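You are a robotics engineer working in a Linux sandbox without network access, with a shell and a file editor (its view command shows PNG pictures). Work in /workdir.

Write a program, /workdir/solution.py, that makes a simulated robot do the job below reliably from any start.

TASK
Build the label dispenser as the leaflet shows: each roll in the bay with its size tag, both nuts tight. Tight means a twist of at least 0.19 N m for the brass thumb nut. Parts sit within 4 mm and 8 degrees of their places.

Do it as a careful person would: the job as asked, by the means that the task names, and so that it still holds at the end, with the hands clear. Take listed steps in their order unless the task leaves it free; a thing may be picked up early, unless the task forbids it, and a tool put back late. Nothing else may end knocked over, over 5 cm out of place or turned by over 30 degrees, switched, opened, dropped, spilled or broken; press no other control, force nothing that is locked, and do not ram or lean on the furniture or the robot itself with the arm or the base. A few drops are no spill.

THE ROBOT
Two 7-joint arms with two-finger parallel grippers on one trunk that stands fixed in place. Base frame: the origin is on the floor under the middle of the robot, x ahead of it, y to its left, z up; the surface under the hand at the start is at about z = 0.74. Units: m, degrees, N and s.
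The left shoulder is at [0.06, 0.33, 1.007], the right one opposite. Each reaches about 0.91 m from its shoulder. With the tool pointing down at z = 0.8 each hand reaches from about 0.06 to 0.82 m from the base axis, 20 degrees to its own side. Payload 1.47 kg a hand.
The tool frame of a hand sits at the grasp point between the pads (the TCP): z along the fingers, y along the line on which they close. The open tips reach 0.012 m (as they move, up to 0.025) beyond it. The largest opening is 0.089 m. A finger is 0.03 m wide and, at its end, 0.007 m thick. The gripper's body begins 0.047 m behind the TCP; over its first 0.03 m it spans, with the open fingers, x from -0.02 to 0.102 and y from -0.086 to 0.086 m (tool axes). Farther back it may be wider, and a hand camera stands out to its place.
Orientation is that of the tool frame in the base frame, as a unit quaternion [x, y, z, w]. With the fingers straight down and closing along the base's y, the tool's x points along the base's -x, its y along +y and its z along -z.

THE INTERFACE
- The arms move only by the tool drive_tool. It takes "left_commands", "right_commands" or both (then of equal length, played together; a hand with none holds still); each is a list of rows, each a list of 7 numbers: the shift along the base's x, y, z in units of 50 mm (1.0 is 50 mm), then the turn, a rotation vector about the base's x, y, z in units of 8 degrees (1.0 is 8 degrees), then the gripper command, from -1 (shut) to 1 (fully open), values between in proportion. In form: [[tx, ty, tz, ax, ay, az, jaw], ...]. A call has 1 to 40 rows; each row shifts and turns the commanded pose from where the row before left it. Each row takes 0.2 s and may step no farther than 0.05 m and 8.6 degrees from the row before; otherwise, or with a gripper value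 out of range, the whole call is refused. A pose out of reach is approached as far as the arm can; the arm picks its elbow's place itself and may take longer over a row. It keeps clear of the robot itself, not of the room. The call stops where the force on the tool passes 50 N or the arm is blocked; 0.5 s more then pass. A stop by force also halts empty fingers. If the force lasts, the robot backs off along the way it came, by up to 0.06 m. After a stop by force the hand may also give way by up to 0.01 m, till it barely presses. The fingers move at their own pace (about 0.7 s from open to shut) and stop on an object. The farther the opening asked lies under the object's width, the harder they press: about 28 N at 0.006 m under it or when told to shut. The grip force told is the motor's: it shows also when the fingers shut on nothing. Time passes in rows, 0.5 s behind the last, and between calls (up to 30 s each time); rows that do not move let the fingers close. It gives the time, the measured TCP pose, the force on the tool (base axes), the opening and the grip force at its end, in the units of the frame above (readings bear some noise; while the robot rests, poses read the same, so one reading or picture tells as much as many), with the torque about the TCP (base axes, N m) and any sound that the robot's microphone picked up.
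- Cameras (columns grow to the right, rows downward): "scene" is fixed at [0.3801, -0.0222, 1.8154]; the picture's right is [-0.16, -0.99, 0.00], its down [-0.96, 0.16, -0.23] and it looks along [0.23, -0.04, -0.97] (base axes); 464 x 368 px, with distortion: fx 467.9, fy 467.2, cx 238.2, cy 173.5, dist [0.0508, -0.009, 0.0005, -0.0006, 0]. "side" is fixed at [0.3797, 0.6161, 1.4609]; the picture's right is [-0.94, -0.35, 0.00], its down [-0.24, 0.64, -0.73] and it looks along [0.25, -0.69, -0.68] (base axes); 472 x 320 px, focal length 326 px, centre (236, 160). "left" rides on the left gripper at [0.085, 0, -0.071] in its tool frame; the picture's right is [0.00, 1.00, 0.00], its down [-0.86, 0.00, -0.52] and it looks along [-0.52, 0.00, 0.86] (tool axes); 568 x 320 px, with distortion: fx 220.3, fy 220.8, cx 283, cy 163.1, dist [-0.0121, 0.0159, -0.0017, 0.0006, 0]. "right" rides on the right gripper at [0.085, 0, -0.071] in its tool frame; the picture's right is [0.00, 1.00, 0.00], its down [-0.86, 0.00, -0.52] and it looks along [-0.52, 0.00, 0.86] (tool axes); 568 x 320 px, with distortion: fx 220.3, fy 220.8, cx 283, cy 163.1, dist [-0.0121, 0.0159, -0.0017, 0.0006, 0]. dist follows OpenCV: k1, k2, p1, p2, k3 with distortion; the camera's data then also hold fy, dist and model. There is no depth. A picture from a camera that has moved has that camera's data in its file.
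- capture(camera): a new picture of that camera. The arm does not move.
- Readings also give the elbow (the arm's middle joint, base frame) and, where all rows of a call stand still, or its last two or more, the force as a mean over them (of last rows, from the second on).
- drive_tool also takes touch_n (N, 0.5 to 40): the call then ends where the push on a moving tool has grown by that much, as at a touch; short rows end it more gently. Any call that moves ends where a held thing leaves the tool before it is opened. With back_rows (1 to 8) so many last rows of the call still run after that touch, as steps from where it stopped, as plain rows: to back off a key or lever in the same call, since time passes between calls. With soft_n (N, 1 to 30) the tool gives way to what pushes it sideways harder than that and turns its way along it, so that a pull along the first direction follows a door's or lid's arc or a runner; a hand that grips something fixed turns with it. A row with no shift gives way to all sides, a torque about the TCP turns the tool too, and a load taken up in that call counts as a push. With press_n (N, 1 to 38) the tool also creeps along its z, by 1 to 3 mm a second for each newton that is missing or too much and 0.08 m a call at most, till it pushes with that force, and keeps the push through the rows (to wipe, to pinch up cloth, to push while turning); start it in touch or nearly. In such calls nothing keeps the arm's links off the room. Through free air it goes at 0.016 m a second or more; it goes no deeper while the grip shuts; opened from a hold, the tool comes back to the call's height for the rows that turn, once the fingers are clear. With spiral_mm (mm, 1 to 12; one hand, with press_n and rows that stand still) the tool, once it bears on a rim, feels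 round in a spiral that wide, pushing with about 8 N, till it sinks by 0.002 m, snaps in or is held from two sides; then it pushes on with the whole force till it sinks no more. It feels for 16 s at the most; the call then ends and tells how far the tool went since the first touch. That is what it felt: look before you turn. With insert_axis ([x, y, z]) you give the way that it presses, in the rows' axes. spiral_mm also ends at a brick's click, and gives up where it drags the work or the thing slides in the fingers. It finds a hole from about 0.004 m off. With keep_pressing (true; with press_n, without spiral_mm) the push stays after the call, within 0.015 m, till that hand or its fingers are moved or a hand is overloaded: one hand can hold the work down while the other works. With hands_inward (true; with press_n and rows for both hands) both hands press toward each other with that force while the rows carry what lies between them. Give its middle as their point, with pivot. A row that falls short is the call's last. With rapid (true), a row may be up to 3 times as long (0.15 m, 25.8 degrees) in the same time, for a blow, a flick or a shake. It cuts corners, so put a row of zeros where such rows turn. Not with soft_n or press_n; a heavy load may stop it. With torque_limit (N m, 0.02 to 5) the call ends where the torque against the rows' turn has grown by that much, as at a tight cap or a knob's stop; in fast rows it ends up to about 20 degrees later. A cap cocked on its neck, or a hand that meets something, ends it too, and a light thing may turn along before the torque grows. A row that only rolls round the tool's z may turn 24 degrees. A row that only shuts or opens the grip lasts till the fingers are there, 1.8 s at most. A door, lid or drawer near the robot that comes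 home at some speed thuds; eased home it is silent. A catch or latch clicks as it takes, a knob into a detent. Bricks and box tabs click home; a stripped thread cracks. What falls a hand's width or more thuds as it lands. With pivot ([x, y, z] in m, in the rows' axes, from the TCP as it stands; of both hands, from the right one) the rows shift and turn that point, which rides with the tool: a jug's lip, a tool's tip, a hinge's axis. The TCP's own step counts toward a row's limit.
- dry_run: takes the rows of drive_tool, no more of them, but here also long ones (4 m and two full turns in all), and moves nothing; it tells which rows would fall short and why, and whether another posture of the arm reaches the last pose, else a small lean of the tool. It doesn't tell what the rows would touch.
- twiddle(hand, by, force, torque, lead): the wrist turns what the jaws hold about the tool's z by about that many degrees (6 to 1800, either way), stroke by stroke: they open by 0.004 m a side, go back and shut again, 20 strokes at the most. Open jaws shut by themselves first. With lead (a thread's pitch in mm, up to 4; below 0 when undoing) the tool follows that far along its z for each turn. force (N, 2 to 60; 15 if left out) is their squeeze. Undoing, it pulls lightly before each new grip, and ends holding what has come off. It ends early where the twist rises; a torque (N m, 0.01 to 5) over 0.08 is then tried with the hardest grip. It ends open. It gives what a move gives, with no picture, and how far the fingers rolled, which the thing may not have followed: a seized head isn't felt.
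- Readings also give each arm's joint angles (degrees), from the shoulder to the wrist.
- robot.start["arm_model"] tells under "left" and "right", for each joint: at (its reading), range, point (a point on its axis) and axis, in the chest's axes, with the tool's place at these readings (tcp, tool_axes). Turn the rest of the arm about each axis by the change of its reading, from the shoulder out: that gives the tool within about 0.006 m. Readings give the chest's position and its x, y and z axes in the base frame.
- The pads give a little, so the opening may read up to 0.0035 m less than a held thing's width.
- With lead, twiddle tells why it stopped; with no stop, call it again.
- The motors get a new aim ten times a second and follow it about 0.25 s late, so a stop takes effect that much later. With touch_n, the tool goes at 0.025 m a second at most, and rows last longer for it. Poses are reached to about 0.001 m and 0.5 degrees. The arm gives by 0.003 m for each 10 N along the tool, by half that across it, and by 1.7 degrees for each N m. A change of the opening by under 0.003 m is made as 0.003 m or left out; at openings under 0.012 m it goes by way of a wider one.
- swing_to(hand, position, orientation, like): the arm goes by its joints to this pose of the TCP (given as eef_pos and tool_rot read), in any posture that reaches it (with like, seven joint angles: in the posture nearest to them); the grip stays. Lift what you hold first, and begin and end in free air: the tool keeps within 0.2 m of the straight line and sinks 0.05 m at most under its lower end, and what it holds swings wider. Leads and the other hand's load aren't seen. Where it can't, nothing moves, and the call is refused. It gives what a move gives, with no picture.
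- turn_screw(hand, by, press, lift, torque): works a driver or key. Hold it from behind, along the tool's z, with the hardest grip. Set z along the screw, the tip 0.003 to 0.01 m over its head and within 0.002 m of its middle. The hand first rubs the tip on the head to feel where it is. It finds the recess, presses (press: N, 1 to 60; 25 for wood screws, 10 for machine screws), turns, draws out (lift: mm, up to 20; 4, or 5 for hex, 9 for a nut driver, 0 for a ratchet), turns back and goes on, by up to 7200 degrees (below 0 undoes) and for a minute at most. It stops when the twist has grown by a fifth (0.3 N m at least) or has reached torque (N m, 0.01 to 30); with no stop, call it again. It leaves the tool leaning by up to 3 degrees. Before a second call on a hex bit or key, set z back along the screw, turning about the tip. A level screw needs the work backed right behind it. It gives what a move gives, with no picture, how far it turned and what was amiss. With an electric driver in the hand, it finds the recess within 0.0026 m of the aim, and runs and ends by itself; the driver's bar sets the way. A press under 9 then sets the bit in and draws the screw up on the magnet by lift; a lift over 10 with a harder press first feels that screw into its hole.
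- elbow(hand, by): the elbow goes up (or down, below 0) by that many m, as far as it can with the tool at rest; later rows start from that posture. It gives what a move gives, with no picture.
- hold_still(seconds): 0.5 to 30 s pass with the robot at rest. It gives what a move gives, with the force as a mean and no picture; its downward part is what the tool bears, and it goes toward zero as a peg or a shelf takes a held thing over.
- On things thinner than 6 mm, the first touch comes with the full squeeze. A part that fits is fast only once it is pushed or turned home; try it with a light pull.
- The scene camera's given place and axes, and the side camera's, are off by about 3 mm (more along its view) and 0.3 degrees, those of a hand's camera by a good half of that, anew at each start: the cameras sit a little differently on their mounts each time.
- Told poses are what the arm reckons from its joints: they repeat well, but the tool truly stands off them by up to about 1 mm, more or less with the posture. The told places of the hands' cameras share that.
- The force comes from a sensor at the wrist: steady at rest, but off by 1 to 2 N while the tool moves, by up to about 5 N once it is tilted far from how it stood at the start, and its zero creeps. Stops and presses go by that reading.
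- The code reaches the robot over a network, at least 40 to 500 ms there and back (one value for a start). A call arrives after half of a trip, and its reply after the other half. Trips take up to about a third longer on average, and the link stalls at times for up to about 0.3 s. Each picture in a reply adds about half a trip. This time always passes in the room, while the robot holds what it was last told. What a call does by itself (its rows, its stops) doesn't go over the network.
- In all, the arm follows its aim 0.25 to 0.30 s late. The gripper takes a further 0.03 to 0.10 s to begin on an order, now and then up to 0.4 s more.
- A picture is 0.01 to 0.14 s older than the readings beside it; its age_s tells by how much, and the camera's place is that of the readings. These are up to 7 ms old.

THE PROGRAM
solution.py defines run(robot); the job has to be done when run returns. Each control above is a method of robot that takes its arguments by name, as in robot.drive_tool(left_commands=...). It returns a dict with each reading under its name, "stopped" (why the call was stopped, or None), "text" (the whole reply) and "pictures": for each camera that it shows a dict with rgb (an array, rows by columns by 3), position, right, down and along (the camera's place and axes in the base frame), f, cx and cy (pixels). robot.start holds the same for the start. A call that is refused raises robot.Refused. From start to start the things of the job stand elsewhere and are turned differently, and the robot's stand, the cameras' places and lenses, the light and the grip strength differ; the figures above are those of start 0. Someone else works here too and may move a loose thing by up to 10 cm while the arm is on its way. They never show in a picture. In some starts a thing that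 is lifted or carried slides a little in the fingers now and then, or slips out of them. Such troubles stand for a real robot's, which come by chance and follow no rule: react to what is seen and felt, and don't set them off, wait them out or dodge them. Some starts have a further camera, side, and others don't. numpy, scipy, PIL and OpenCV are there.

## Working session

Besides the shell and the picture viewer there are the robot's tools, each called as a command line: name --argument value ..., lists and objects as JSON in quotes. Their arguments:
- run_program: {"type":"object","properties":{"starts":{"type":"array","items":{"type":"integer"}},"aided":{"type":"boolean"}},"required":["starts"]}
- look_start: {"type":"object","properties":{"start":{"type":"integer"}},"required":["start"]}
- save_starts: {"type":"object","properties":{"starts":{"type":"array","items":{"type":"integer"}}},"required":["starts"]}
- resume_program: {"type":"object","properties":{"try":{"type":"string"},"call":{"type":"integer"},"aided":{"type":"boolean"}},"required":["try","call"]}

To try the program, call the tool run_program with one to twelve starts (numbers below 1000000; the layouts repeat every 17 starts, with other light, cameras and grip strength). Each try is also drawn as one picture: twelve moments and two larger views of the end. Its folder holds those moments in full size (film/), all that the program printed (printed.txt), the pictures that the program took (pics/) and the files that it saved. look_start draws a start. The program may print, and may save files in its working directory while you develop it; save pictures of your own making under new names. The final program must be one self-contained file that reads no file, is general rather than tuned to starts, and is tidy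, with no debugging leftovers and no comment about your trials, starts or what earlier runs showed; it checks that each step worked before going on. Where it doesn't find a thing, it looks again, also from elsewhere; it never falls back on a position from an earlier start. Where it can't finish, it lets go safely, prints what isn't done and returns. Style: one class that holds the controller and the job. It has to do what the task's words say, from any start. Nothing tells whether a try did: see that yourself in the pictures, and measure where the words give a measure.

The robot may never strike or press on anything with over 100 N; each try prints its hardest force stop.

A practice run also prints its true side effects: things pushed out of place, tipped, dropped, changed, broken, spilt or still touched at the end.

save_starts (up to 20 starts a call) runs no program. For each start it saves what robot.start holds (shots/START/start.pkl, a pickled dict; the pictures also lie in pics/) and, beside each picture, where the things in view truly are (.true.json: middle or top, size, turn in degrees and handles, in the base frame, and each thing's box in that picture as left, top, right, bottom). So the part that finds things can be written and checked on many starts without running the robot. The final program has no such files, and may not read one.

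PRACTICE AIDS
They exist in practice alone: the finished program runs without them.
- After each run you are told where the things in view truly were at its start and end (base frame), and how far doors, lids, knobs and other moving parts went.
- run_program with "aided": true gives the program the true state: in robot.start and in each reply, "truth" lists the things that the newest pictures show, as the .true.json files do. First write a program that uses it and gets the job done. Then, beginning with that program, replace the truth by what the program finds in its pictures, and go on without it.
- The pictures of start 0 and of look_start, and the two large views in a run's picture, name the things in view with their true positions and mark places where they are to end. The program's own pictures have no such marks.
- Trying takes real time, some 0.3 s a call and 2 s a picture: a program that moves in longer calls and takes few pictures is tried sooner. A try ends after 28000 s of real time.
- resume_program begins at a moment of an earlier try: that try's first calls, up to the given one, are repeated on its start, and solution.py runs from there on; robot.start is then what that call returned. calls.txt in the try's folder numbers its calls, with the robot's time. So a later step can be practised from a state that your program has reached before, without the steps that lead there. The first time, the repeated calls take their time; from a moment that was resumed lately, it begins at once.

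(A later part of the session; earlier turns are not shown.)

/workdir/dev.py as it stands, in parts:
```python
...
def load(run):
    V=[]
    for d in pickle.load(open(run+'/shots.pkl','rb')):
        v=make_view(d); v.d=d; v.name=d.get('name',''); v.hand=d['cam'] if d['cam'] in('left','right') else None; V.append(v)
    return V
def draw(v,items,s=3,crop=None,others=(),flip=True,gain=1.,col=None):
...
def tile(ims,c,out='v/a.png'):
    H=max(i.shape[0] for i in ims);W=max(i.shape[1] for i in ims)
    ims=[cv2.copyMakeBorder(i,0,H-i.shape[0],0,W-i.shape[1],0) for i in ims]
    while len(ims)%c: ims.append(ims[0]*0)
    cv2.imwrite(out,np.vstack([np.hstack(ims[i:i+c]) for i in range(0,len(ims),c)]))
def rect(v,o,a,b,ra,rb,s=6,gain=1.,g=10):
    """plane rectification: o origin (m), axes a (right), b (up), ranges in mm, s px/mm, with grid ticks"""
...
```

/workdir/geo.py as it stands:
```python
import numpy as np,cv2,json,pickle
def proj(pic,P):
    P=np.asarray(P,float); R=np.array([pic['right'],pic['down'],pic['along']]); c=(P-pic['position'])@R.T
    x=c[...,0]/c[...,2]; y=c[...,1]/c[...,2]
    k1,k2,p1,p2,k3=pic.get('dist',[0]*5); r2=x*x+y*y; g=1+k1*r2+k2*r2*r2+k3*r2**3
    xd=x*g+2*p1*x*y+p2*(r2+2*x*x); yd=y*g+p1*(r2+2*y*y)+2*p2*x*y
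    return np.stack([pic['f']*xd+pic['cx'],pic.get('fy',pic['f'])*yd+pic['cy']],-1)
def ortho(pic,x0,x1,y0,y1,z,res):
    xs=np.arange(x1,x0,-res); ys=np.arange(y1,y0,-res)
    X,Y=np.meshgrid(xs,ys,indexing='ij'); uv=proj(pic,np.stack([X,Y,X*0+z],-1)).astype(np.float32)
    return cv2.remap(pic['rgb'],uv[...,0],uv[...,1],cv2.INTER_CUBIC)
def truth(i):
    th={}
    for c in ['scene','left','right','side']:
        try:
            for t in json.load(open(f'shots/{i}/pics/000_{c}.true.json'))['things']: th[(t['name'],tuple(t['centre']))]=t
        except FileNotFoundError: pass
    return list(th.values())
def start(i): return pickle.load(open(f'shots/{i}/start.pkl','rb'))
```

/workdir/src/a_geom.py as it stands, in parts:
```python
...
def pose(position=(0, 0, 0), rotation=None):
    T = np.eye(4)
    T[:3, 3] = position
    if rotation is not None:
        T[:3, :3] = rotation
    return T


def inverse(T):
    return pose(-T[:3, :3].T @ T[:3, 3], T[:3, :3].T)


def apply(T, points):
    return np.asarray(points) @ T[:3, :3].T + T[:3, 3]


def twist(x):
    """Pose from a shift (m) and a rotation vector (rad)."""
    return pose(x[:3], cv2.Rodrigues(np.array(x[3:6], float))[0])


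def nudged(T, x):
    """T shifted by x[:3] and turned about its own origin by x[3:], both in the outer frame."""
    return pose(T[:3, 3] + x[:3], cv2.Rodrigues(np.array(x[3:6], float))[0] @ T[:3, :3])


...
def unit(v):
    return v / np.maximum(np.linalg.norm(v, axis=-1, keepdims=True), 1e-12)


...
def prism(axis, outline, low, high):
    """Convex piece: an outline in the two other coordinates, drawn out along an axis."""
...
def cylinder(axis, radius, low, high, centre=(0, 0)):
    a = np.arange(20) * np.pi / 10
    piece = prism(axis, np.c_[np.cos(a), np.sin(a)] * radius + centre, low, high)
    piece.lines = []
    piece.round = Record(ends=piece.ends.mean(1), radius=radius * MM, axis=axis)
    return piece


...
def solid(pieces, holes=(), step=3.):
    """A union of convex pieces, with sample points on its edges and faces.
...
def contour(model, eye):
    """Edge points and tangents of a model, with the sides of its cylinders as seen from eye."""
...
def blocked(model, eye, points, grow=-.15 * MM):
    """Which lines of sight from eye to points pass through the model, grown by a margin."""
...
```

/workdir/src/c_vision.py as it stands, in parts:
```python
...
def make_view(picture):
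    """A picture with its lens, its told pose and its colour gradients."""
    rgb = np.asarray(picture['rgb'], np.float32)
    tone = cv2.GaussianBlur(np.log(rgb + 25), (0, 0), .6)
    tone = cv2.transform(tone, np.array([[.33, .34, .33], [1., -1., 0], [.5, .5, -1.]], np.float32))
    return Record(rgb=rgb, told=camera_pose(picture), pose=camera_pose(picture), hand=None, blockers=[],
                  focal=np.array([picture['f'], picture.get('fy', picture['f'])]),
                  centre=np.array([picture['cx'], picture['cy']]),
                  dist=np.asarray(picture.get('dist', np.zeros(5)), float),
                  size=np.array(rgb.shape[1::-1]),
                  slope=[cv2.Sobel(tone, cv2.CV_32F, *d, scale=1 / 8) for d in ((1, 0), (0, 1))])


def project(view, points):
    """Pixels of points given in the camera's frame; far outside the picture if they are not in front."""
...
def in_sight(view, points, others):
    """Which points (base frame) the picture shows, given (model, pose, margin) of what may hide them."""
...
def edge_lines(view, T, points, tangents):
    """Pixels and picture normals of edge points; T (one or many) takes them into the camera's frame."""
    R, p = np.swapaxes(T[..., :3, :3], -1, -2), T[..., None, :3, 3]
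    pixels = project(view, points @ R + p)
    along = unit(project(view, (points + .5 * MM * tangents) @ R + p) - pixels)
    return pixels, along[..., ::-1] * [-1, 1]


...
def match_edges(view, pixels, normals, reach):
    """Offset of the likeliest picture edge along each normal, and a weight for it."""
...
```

View /workdir/v/a.png

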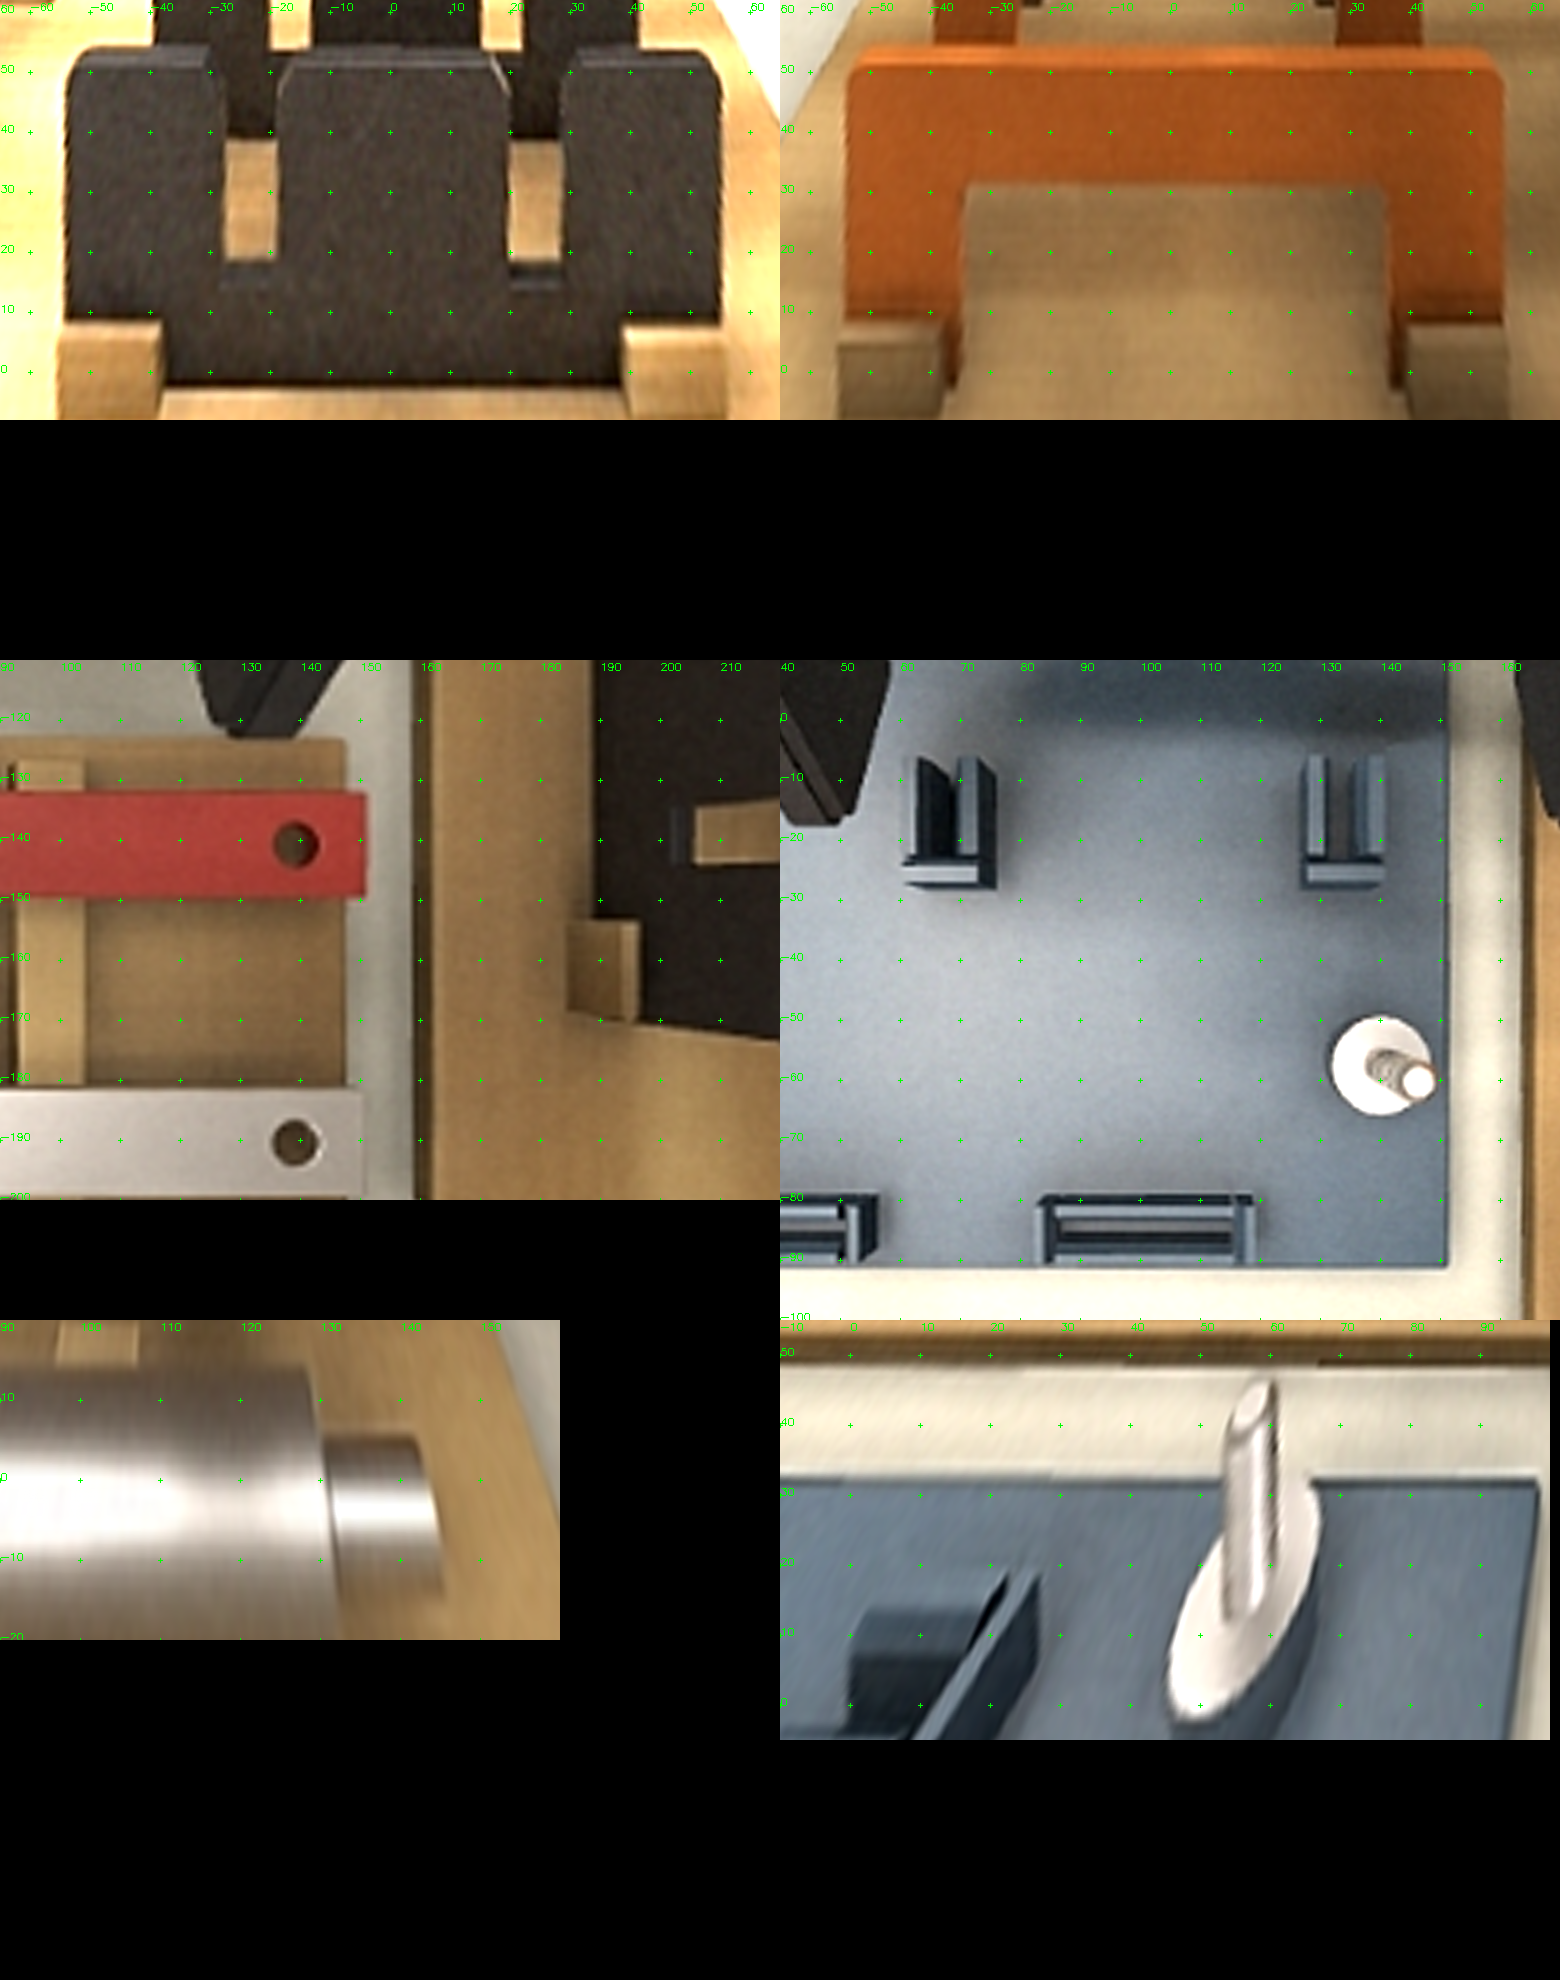

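```bash
cd /workdir; cat > pfit.py <<'E'
from dev import *
MOUNT0=pose([.085,0,-.071],np.array([[0,1,0],[-.856,0,-.517],[-.517,0,.856]]).T)
fing0=solid([box((-19,19),(s*62-20,s*62+20),(-60,15)) for s in(-1,1)])
def pfit(groups,build,P,sig,mounts,reaches=(3,2.5,2,1.5,1.5,1,1,.8,.7,.7),arm=3e-4,verbose=True,own=None):
    """groups: list of (views, extra) ; build(P,extra)-> list of (model,T); mounts: list of 6-vectors per group"""
    keys=[k for k in P if sig.get(k,1.5)>0]; P=dict(P); P0=dict(P)
    for reach in reaches:
        nv=sum(len(g[0]) for g in groups); n=len(keys)+6*len(groups)+6*nv
        sp=np.r_[[sig.get(k,1.5) for k in keys],np.tile([2e-3]*3+[3e-3]*3,len(groups)),np.tile([arm]*3+[arm*2]*3,nv)]
        x0=np.zeros(n); x0[:len(keys)]=[P[k]-P0[k] for k in keys]
        H=np.eye(n); g=np.zeros(n); iv=0; sup={}
        for gi,(views,ex) in enumerate(groups):
            S=build(P,ex); SD=[build({**P,k:P[k]+1e-4},ex) for k in keys]
            im=len(keys)+6*gi; x0[im:im+6]=mounts[gi]
            for v in views:
                ia=len(keys)+6*len(groups)+6*iv; iv+=1
                if not hasattr(v,'dx'): v.dx=np.zeros(6)
                x0[ia:ia+6]=v.dx; v.ia=ia
                cam=lambda m,d: nudged(v.told@twist(m),d)
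                v.pose=cam(mounts[gi],v.dx)
                if own is None: v.blockers=[(fing0,v.told@inverse(MOUNT0),0)]
                for oi,(m,T) in enumerate(S):
                    eye=apply(inverse(T),v.pose[:3,3]); p,t=contour(m,eye)
                    keep=np.linalg.norm(np.cross(unit(p-eye),t),axis=1)>.25
                    keep&=in_sight(v,apply(T,p),[(a,b,-.15*MM if a is m and b is T else 0) for a,b in S])
                    if keep.sum()<3: continue
                    p,t=p[keep],t[keep]; C=inverse(v.pose)
                    uv,nn=edge_lines(v,C@T,p,t); off,w=match_edges(v,uv,nn,reach)
                    sup.setdefault(oi,[]).append(np.c_[off,w])
                    w=w/(1+(off/reach)**2)**2
                    J=np.zeros((len(p),n)); f=lambda C,q:((project(v,apply(C,q))-uv)*nn).sum(1)
                    for j,s in enumerate(SD):
                        q=contour(s[oi][0],eye)[0]
                        if len(q)==len(keep): J[:,j]=f(C@s[oi][1],q[keep])/1e-4
                    for j,d in enumerate(np.eye(6)*1e-6):
                        J[:,im+j]=f(inverse(cam(mounts[gi]+d,v.dx))@T,p)/1e-6
                        J[:,ia+j]=f(inverse(cam(mounts[gi],v.dx+d))@T,p)/1e-6
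                    J*=sp; H+=J.T@(J*w[:,None]); g+=J.T@(off*w)
        dx=np.linalg.solve(H,g-x0/sp)*sp; sd=np.sqrt(np.diag(np.linalg.inv(H)))*sp
        for j,k in enumerate(keys): P[k]+=dx[j]
        for gi,(views,ex) in enumerate(groups):
            mounts[gi]=mounts[gi]+dx[len(keys)+6*gi:][:6]
            for v in views: v.dx=v.dx+dx[v.ia:v.ia+6]; v.pose=nudged(v.told@twist(mounts[gi]),v.dx)
    if verbose:
        print(' '.join(f'{k}={P[k]:.2f}±{sd[j]:.2f}' for j,k in enumerate(keys)))
        print('mounts',np.array(mounts)*1000); print('arm sd',np.std([v.dx for g in groups for v in g[0]],0)*1000)
        print({k:round(float(np.mean((np.abs(np.vstack(s)[:,0])<1)&(np.vstack(s)[:,1]>.15))),2) for k,s in sup.items()})
    return P
E
cat > t2.py <<'E'
from pfit import *
import functools
def mir(s,a,b): return tuple(sorted((s*a,s*b)))
@functools.cache
def cheek(nc,nw,nb,cw,ch):
    ps=[box((-55,55),(-2,2),(0,nb))]
    a,b=nc-nw,nc+nw
    ps.append(prism(1,[(-a,nb),(a,nb),(a,54-ch),(a-cw,54),(cw-a,54),(-a,54-ch)],-2,2))
    for s in(-1,1): ps.append(prism(1,[(s*x,z) for x,z in[(b,nb),(55,nb),(55,51),(52,54),(b+cw,54),(b,54-ch)]],-2,2))
    return solid(ps)
@functools.cache
def div(l,h): return solid([prism(1,[(-55,h),(55,h),(55,51),(52,54),(-52,54),(-55,51)],-2,2)]+[box(mir(s,l,55),(-2,2),(0,h)) for s in(-1,1)])
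@functools.cache
def plate(th): return solid([box((-95,95),(-155,155),(0,th))])
@functools.cache
def stud(r,h,sr): return solid([cylinder(2,r,6,h),cylinder(2,sr,h,44.5)],step=2)
@functools.cache
def sock(wo,wi,hs,l0,l1,e0,e1,th):
    return solid([box(mir(s,l0,l1),mir(q,wi,wo),(th,hs)) for s in(-1,1) for q in(-1,1)]+[box(mir(s,e0,e1),(-wo,wo),(th,hs)) for s in(-1,1)],step=2)
@functools.cache
def slot(wo,wi,hs,l1,e0,e1,th):
    return solid([box(mir(q,wi,wo),(-l1,l1),(th,hs)) for q in(-1,1)]+[box((-wo,wo),mir(s,e0,e1),(th,hs)) for s in(-1,1)],step=2)
@functools.cache
def strip(L,w,t,hy,hr): return solid([box((-w,w),(-L,L),(-t,0))],[(2,(0,s*hy,0),hr) for s in(-1,1)])
@functools.cache
def roller(L,jr): return solid([cylinder(0,8,-L,L),cylinder(0,jr,-143,143)])
def build(P,B):
    p=Record(**P); at=lambda x,y,z:pose(np.array(B)+np.array([x,y,z])*MM)
    S=[(plate(p.th),at(0,0,0))]
    S+=[(cheek(p.nc,p.nw,p.nb,p.cw,p.ch),at(-115,y,8)) for y in(-200,-245)]
    S+=[(div(p.dl,p.dh),at(35,y,8)) for y in(-200,-245,-290)]
    S+=[(stud(p.pr,p.ph,p.sr),at(p.sx,s*p.sy,0)) for s in(-1,1)]
    S+=[(sock(p.wo,p.wi,p.hs,p.l0,p.l1,p.e0,p.e1,p.th),at(p.cx,y,0)) for y in(-p.y2,-p.y1,0,p.y1,p.y2)]
    S+=[(slot(p.two,p.twi,p.ths,p.tl1,p.te0,p.te1,p.th),at(p.tx,y,0)) for y in(-p.t2,-p.t1,p.t1,p.t2)]
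    S+=[(strip(p.L,p.w,p.rt,p.hy,p.hr),at(p.rx,0,p.rz)),(strip(p.L2,p.w2,p.at,p.hy,p.hr2),at(p.ax,0,p.az))]
    S+=[(roller(p.RL,p.jr),at(-40,y,24)) for y in(-345,-395)]
    return S
P=dict(th=6,nc=24,nw=4.5,nb=16.5,cw=3,ch=6,dl=35,dh=34,pr=8,ph=18,sr=3,sx=-57,sy=140,wo=6.5,wi=3.5,hs=20,l0=39,l1=55,e0=56.5,e1=59.5,cx=33,y1=66.5,y2=133,two=5.5,twi=3,ths=14,tl1=15,te0=16.5,te1=19,tx=-85,t1=33.25,t2=99.75,L=151,w=9,rt=4,hy=140,hr=3.8,rx=-140,rz=21,L2=151,w2=9,at=4,hr2=3.8,ax=-190,az=21,RL=130,jr=4)
if __name__=='__main__':
    V=load('runs/005_start0')[:14]; U=load('runs/003_start5')[9:23]
    M=[np.array([-2,1.5,-1.,4,0,0])*1e-3,np.zeros(6)]
    G=[(V,(.65,-.1,.74)),(U,(.5,0,.74))]
    pfit(G,build,P,{k:0 for k in P},M,(4,4,3,3,2,2))
    P=pfit(G,build,P,{},M,(2.5,2,1.5,1.2,1,1,.8,.7))
    pickle.dump((P,M,[[v.pose for v in g[0]] for g in G]),open('fit1.pkl','wb'))
E
time python3 t2.py
```

```text
mounts [[-1.14  1.91 -1.92  2.21 -4.05 -3.67]
 [-0.7   3.47  2.95  8.82  1.8  -3.41]]
arm sd [0.82 0.43 0.45 1.24 1.16 1.19]
{0: 0.66, 1: 0.74, 2: 0.77, 3: 0.67, 4: 0.74, 5: 0.76, 6: 0.59, 7: 0.55, 8: 0.5, 9: 0.58, 10: 0.66, 11: 0.58, 12: 0.48, 13: 0.54, 14: 0.56, 15: 0.51, 16: 0.49, 17: 0.69, 19: 0.74, 20: 0.8, 18: 0.79}
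th=6.98±0.05 nc=24.00±0.03 nw=4.76±0.03 nb=16.50±1.50 cw=2.69±0.12 ch=6.65±0.31 dl=36.28±0.06 dh=34.44±0.05 pr=7.99±0.04 ph=20.08±0.09 sr=2.84±0.04 sx=-57.09±0.04 sy=139.93±0.05 wo=6.50±1.50 wi=3.50±1.50 hs=20.77±0.06 l0=39.33±0.04 l1=55.03±0.05 e0=57.09±0.05 e1=59.65±0.04 cx=33.10±0.04 y1=66.91±0.03 y2=134.08±0.04 two=5.07±0.03 twi=3.07±0.03 ths=14.12±0.06 tl1=15.49±0.05 te0=16.61±0.05 te1=18.13±0.05 tx=-85.06±0.03 t1=33.40±0.04 t2=100.28±0.05 L=151.85±0.10 w=9.01±0.02 rt=4.26±0.08 hy=140.02±0.07 hr=3.59±0.05 rx=-140.13±0.03 rz=19.46±0.06 L2=151.88±0.14 w2=8.95±0.02 at=4.36±0.10 hr2=3.58±0.06 ax=-190.20±0.04 az=19.34±0.08 RL=129.69±0.16 jr=3.44±0.12
mounts [[-1.99  1.78 -2.03  0.82 -0.12 -1.8 ]
 [-0.44  1.77  3.71 -1.86 -0.21 -5.01]]
arm sd [0.55 0.44 0.29 0.49 0.35 0.43]
{0: 0.81, 1: 0.84, 2: 0.86, 3: 0.81, 4: 0.83, 5: 0.84, 6: 0.79, 7: 0.75, 8: 0.73, 9: 0.71, 10: 0.71, 11: 0.7, 12: 0.7, 13: 0.67, 14: 0.68, 15: 0.62, 16: 0.62, 17: 0.91, 19: 0.77, 20: 0.82, 18: 0.89}
real	0m31.466s
user	1m1.184s
sys	0m0.372s
```

```bash
cd /workdir; export OMP_NUM_THREADS=1 OPENBLAS_NUM_THREADS=1; cat > t3.py <<'E'
from t2 import *
P,M,poses=pickle.load(open('fit1.pkl','rb'))
V=load('runs/005_start0')[:14]; U=load('runs/003_start5')[9:23]
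G=[(V,(.65,-.1,.74)),(U,(.5,0,.74))]
P.update(wo=6.63,wi=3.57,nb=17.1)
P=pfit(G,build,P,{},M,(2,1.5,1.5,1.2,1,1,.8,.7,.7,.7))
pickle.dump((P,M,[[v.pose for v in g[0]] for g in G]),open('fit2.pkl','wb'))
S=build(P,G[0][1]); o=np.array(G[0][1]); oth=[(a,b,-.15*MM) for a,b in S]
tile([draw(V[i],S,6,(o+np.array(c)*MM,90,70),oth,gain=1.3) for i,c in[(7,(-15,-67,15)),(9,(-85,-33,10)),(10,(-57,-140,20)),(4,(-70,-120,15)),(11,(-10,-134,15)),(10,(-140,-140,15))]],3)
E
time python3 t3.py
```

```text
th=7.10±0.04 nc=23.98±0.03 nw=4.75±0.03 nb=17.41±0.09 cw=2.68±0.11 ch=6.71±0.31 dl=36.31±0.06 dh=34.47±0.05 pr=8.03±0.04 ph=20.02±0.09 sr=2.77±0.04 sx=-57.06±0.04 sy=140.02±0.05 wo=6.29±0.02 wi=3.50±0.02 hs=20.77±0.05 l0=39.17±0.04 l1=55.05±0.05 e0=57.12±0.04 e1=59.67±0.04 cx=33.11±0.04 y1=67.04±0.02 y2=134.14±0.03 two=5.17±0.02 twi=3.05±0.02 ths=14.00±0.06 tl1=15.62±0.05 te0=16.88±0.05 te1=18.09±0.04 tx=-85.13±0.03 t1=33.56±0.04 t2=100.59±0.05 L=151.87±0.10 w=9.02±0.02 rt=4.23±0.08 hy=140.04±0.07 hr=3.60±0.05 rx=-140.14±0.03 rz=19.54±0.06 L2=151.92±0.13 w2=8.95±0.02 at=4.38±0.10 hr2=3.57±0.06 ax=-190.17±0.04 az=19.44±0.08 RL=129.67±0.16 jr=3.50±0.12
mounts [[-2.03  1.93 -2.06  1.29  0.04 -1.72]
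 [-0.38  1.86  3.97 -1.85 -0.96 -5.24]]
arm sd [0.51 0.41 0.19 0.41 0.32 0.41]
{0: 0.8, 1: 0.85, 2: 0.88, 3: 0.81, 4: 0.82, 5: 0.84, 6: 0.79, 7: 0.84, 8: 0.75, 9: 0.74, 10: 0.76, 11: 0.73, 12: 0.71, 13: 0.69, 14: 0.67, 15: 0.67, 16: 0.69, 17: 0.98, 19: 0.77, 20: 0.81, 18: 0.89}
real	0m32.803s
user	0m32.136s
sys	0m0.327s
```

View /workdir/v/a.png

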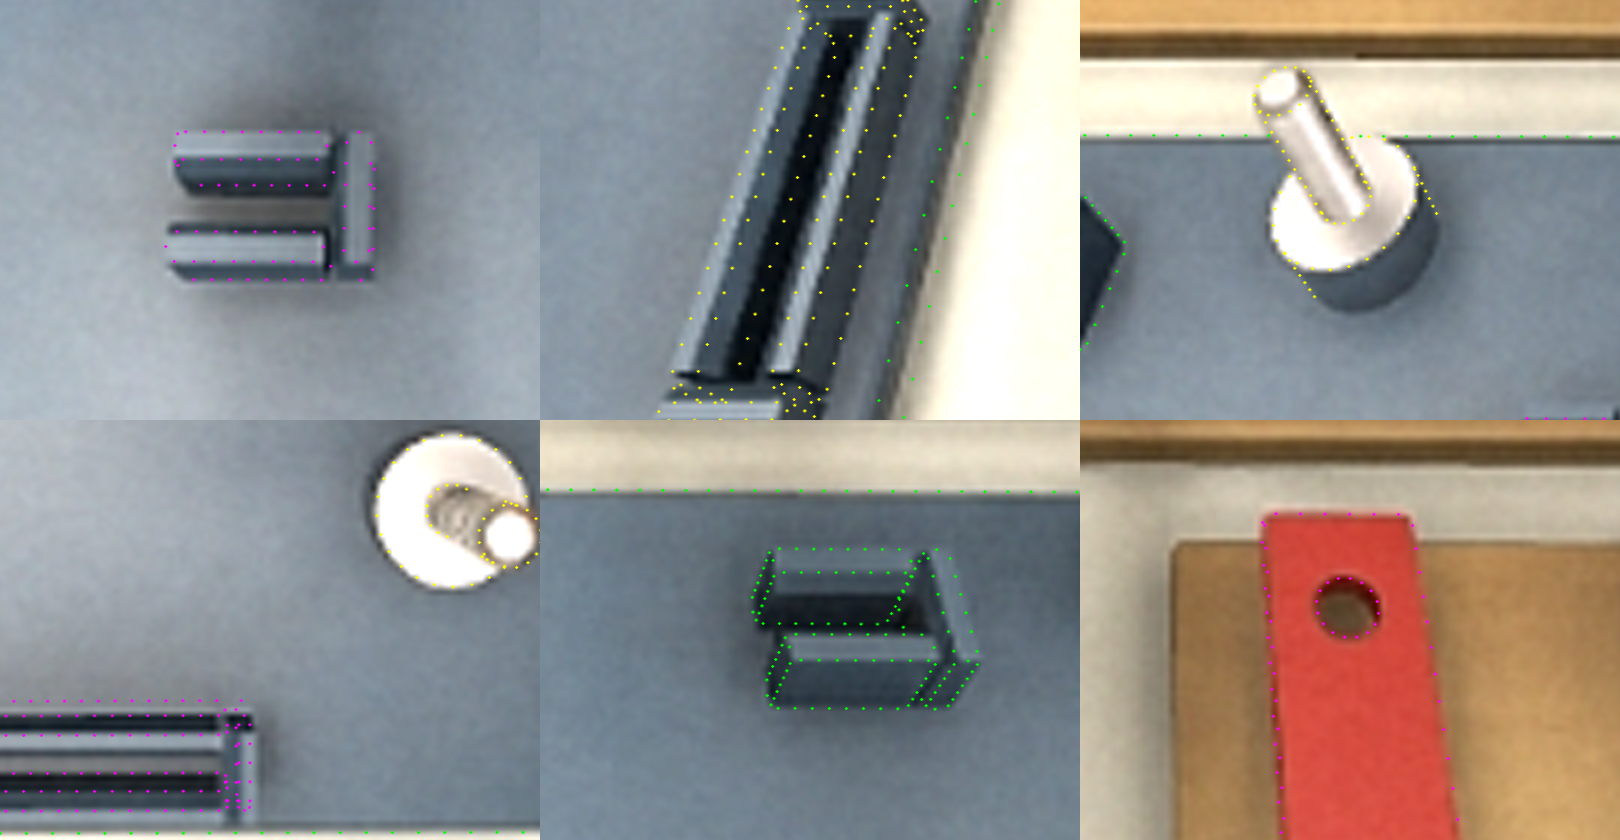

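```bash
cd /workdir; export OMP_NUM_THREADS=1 OPENBLAS_NUM_THREADS=1; cat > t4.py <<'E'
from t2 import *
import t2
def retone(v,p):
    t=cv2.GaussianBlur(((v.rgb+(0 if p>=1 else 10))/128)**p,(0,0),.6)/p
    loc=cv2.GaussianBlur(((v.rgb.mean(2)+25)/128),(0,0),4)**p
    t=cv2.transform(t,np.array([[.33,.34,.33],[1.,-1.,0],[.5,.5,-1.]],np.float32))
    v.slope=[cv2.Sobel(t,cv2.CV_32F,*d,scale=1/8)/loc[...,None] for d in((1,0),(0,1))]
@functools.cache
def plate2(th,e): return solid([box((-95-e,95+e),(-155-e,155+e),(0,th))])
def b2(P,B):
    S=build(P,B); S[0]=(plate2(P['th'],P['pe']),S[0][1])
    for i in(1,2): S[i]=(S[i][0],S[i][1]@np.diag([P['cl']/55,P['ct']/2,1,1]))
    return S
for p in map(float,sys.argv[1:]):
    P,M,poses=pickle.load(open('fit2.pkl','rb'))
    V=load('runs/005_start0')[:14]; U=load('runs/003_start5')[9:23]
    for v in V+U: retone(v,p)
    G=[(V,(.65,-.1,.74)),(U,(.5,0,.74))]
    P.update(pe=0,cl=55,ct=2); print('p',p)
    P=pfit(G,b2,P,{},M,(1.5,1.5,1.2,1,1,.8,.7,.7))
E
python3 t4.py 1 > o1 & python3 t4.py 1.8 >o2; wait; cat o1 o2 | sed 's/±[0-9.]*//g'
```

```text
p 1.0
th=7.87 nc=24.00 nw=4.73 nb=17.56 cw=2.66 ch=6.70 dl=36.18 dh=34.50 pr=7.99 ph=20.31 sr=2.82 sx=-56.98 sy=139.89 wo=6.32 wi=3.57 hs=21.12 l0=39.04 l1=54.94 e0=57.07 e1=59.62 cx=33.02 y1=66.96 y2=133.97 two=5.13 twi=3.05 ths=14.42 tl1=15.54 te0=17.42 te1=18.07 tx=-84.98 t1=33.65 t2=100.66 L=151.81 w=8.88 rt=4.21 hy=139.91 hr=3.61 rx=-139.91 rz=19.74 L2=151.80 w2=8.92 at=4.48 hr2=3.64 ax=-189.91 az=19.60 RL=129.64 jr=3.65 pe=-0.56 cl=54.97 ct=1.85
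mounts [[-2.04  2.08 -2.02  1.09  0.37 -1.5 ]
 [-0.44  2.06  3.93 -1.67 -0.76 -5.02]]
arm sd [0.5  0.36 0.21 0.31 0.3  0.39]
{0: 0.84, 1: 0.81, 2: 0.87, 3: 0.82, 4: 0.85, 5: 0.85, 6: 0.76, 7: 0.85, 8: 0.71, 9: 0.73, 10: 0.73, 11: 0.71, 12: 0.71, 13: 0.74, 14: 0.73, 15: 0.7, 16: 0.71, 17: 0.95, 19: 0.78, 20: 0.82, 18: 0.86}
p 1.8
th=7.92 nc=24.02 nw=4.69 nb=17.69 cw=2.73 ch=6.55 dl=36.13 dh=34.51 pr=7.95 ph=20.35 sr=2.83 sx=-56.96 sy=139.88 wo=6.32 wi=3.65 hs=21.16 l0=38.99 l1=54.99 e0=57.13 e1=59.65 cx=33.04 y1=66.97 y2=133.98 two=5.09 twi=3.11 ths=14.66 tl1=15.70 te0=17.46 te1=18.11 tx=-85.01 t1=33.60 t2=100.62 L=151.84 w=8.75 rt=4.37 hy=139.91 hr=3.73 rx=-139.90 rz=19.80 L2=151.80 w2=8.90 at=4.48 hr2=3.71 ax=-189.91 az=19.59 RL=129.61 jr=3.80 pe=-0.52 cl=54.94 ct=1.84
mounts [[-2.06  2.11 -2.05  1.14  0.47 -1.51]
 [-0.45  2.1   3.93 -1.52 -0.77 -4.96]]
arm sd [0.51 0.37 0.22 0.31 0.31 0.39]
{0: 0.84, 1: 0.8, 2: 0.84, 3: 0.84, 4: 0.85, 5: 0.83, 6: 0.74, 7: 0.84, 8: 0.67, 9: 0.69, 10: 0.7, 11: 0.68, 12: 0.66, 13: 0.71, 14: 0.74, 15: 0.71, 16: 0.7, 17: 0.92, 19: 0.78, 20: 0.82, 18: 0.85}
```

```bash
cd /workdir; export OMP_NUM_THREADS=1 OPENBLAS_NUM_THREADS=1; python3 - <<'E'
s=open('src/c_vision.py').read()
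a=s.index("    tone = cv2.GaussianBlur(np.log"); b=s.index("    return Record(rgb=rgb")
s=s[:a]+"""    tone = cv2.transform(cv2.GaussianBlur(rgb, (0, 0), .6),
                         np.array([[.33, .34, .33], [1., -1., 0], [.5, .5, -1.]], np.float32))
    level = cv2.GaussianBlur(tone[..., 0] + 25, (0, 0), 4)[..., None]
"""+s[b:]
s=s.replace("scale=1 / 8) for d","scale=1 / 8) / level for d")
open('src/c_vision.py','w').write(s)
E
cat > t5.py <<'E'
from pfit import *
V=load('runs/005_start0'); M=np.array([-2.04,2.08,-2.02,1.09,.37,-1.5])*1e-3
# told tool pose of shot 15: pos (.5,-.05,.95) approx; use nominal told mount
for l in open('runs/005_start0/printed.txt').readlines()[19:22]: print(l[:70])
v=V[15]; tool=pose([.5,-.05,.95],np.diag([-1.,1,-1]))
m=inverse(tool)@v.told; print(m*1000)
told=pose([.08496,.00147,-.07127],Rotation.from_matrix(np.array([[.0018,1,.0012],[-.856,0.002,-.5166],[-.5166,0,.8562]]).T).as_matrix())
print((told@twist(M))*1000)
ims=[]
for i,w in((14,.0888),(16,.05),(19,0.0)):
    v=V[i]; v.pose=told@twist(M)
    ims.append(rect(v,[.015,0,0],Y,-Z,(-5,85),(-30,55),6,2.5))
for i,w in((14,.0888),(16,.05)):
    v=V[i]; ims.append(rect(v,[0,w/2,0],X,-Z,(-30,30),(-30,55),6,2.5))
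v=V[23]; ims.append(rect(v,[.5,-.035,.95],-X,Z,(-70,70),(-30,130),3,1.8))
tile(ims,3)
E
python3 t5.py
```

```text
right t 40.6 err [ 0.4 -0.1 -0.4] [0.2 0.1 0.1] F [-0.3, 0.0, 0.0] T [
right t 42.5 err [0.  0.1 0. ] [ 0.1  0.  -0. ] F [-0.3, 0.3, 0.0] T [
right t 44.9 err [0. 0. 0.] [0. 0. 0.] F [-0.4, 0.3, -0.1] T [-0.04, -
[[   2.23 -856.32 -516.44   84.5 ]
 [ 999.99   -0.22    4.67    1.1 ]
 [  -4.11 -516.45  856.31  -70.8 ]
 [   0.      0.      0.   1000.  ]]
[[   3.23 -856.75 -515.72   84.22]
 [ 999.99    3.58    0.32   -0.57]
 [   1.57 -515.72  856.76  -74.08]
 [   0.      0.      0.   1000.  ]]
```

View /workdir/v/a.png

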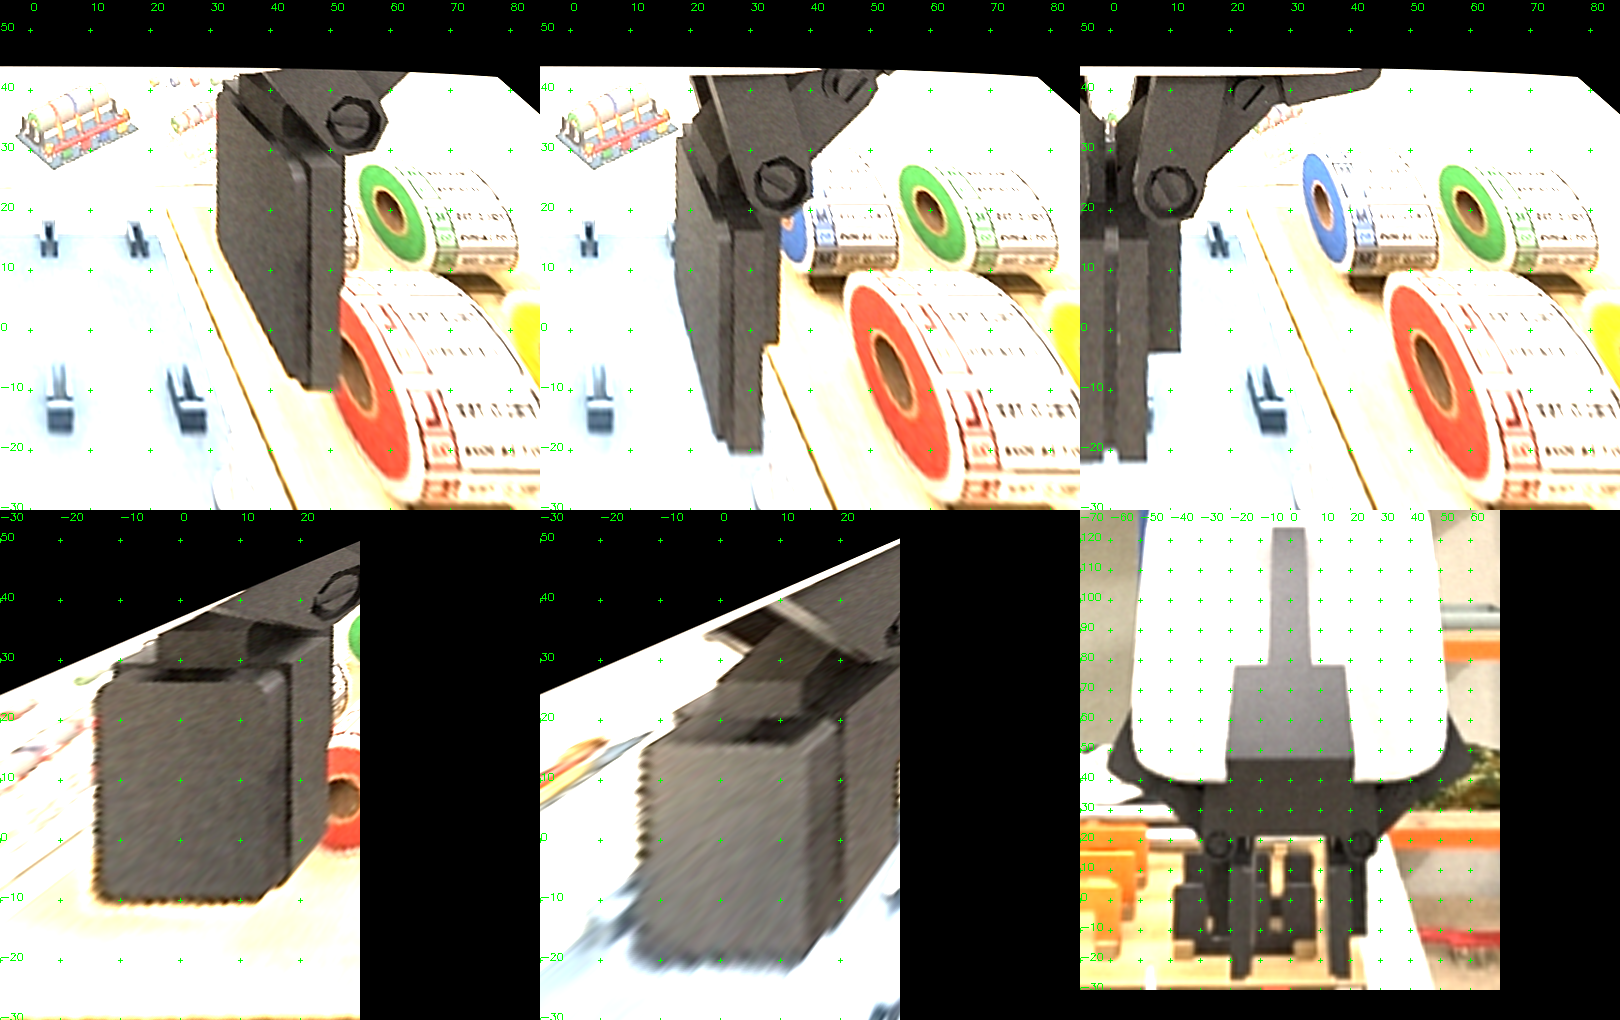

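```bash
cd /workdir; export OMP_NUM_THREADS=1 OPENBLAS_NUM_THREADS=1; cat > t6.py <<'E'
from pfit import *
import geo,functools,os
@functools.cache
def fing(px,pt,pd,pc,bx,bt,bc,zt):
    w=44.4; ps=[]
    for s in(-1,1):
        o=lambda x,z,c:[(-x,z-36),(x,z-36),(x,z-c),(x-c,z),(c-x,z),(-x,z-c)]
        ps.append(prism(1,o(px,zt-pd,pc),*sorted((s*w,s*(w+pt)))))
        ps.append(prism(1,o(bx,zt,bc),*sorted((s*(w+pt),s*(w+bt)))))
    m=solid(ps,step=1.5); k=m.points[:,2]>(zt-27)*MM; m.points,m.tangents=m.points[k],m.tangents[k]
    return m
G=[]
for i in sorted(map(int,os.listdir('shots'))):
    d=geo.start(i)
    for h in('left','right'):
        v=make_view(d['pictures'][h]); v.hand=h; T=pose(d[h+'_eef_pos'],Rotation.from_quat(d[h+'_tool_rot']).as_matrix())
        v.told=inverse(T)@v.told; G.append(([v],None))
def build(P,ex): return [(fing(*[P[k] for k in 'px pt pd pc bx bt bc zt'.split()]),np.eye(4))]
# keep silhouette edges only
import pfit as pf
_in=pf.in_sight
def sil(v,p,others):
    k=_in(v,p,others); m,T,_=others[0]; e=v.pose[:3,3]
    far=e+(p-e)*2
    return k&~blocked(m,e,far,-.25*MM)
pf.in_sight=sil
P=dict(px=14.3,pt=2,pd=1,pc=2.2,bx=15.5,bt=6.2,bc=2.2,zt=12.1)
M=[np.zeros(6) for g in G]
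pfit(G,build,P,{k:0 for k in P},M,(7,6,5,4,3,3,2,2,1.5),arm=1e-6,verbose=False,own=1)
for it in range(3):
    P=pfit(G,build,P,{'pt':.3},M,(1.5,1,1,.7),arm=1e-6,verbose=False,own=1); print({k:round(float(x),2) for k,x in P.items()},np.mean(M,0)*1000,np.std(M,0)*1000)
print(M[0]*1000,M[1]*1000,M[11]*1000)
S=build(P,None)
tile([draw(G[i][0][0],S,5,(np.array([0,s*.044,0]),100,110),gain=2) for i,s in((0,1),(1,-1),(11,1))],3)
E
time python3 t6.py
```

```text
{'px': 14.62, 'pt': 1.83, 'pd': 0.84, 'pc': 1.83, 'bx': 15.7, 'bt': 6.75, 'bc': 2.07, 'zt': 10.9} [ 0.21  0.84  0.54 -0.03  0.13 -0.25] [1.15 1.1  2.15 0.35 0.54 1.47]
{'px': 14.63, 'pt': 1.67, 'pd': 0.56, 'pc': 1.83, 'bx': 15.89, 'bt': 6.62, 'bc': 2.0, 'zt': 10.59} [ 0.21  0.85  0.52 -0.04  0.14 -0.24] [1.15 1.09 2.14 0.36 0.54 1.48]
{'px': 14.62, 'pt': 1.54, 'pd': 0.32, 'pc': 1.83, 'bx': 16.07, 'bt': 6.48, 'bc': 1.98, 'zt': 10.35} [ 0.21  0.85  0.52 -0.04  0.15 -0.24] [1.15 1.09 2.14 0.36 0.55 1.48]
[-0.19  3.09  0.35 -0.43  0.28  0.6 ] [-2.04  2.04 -2.99 -0.91 -0.28  0.67] [-0.12  2.65  3.99  0.03 -1.02 -4.29]
real	0m15.623s
user	0m13.776s
sys	0m0.548s
```

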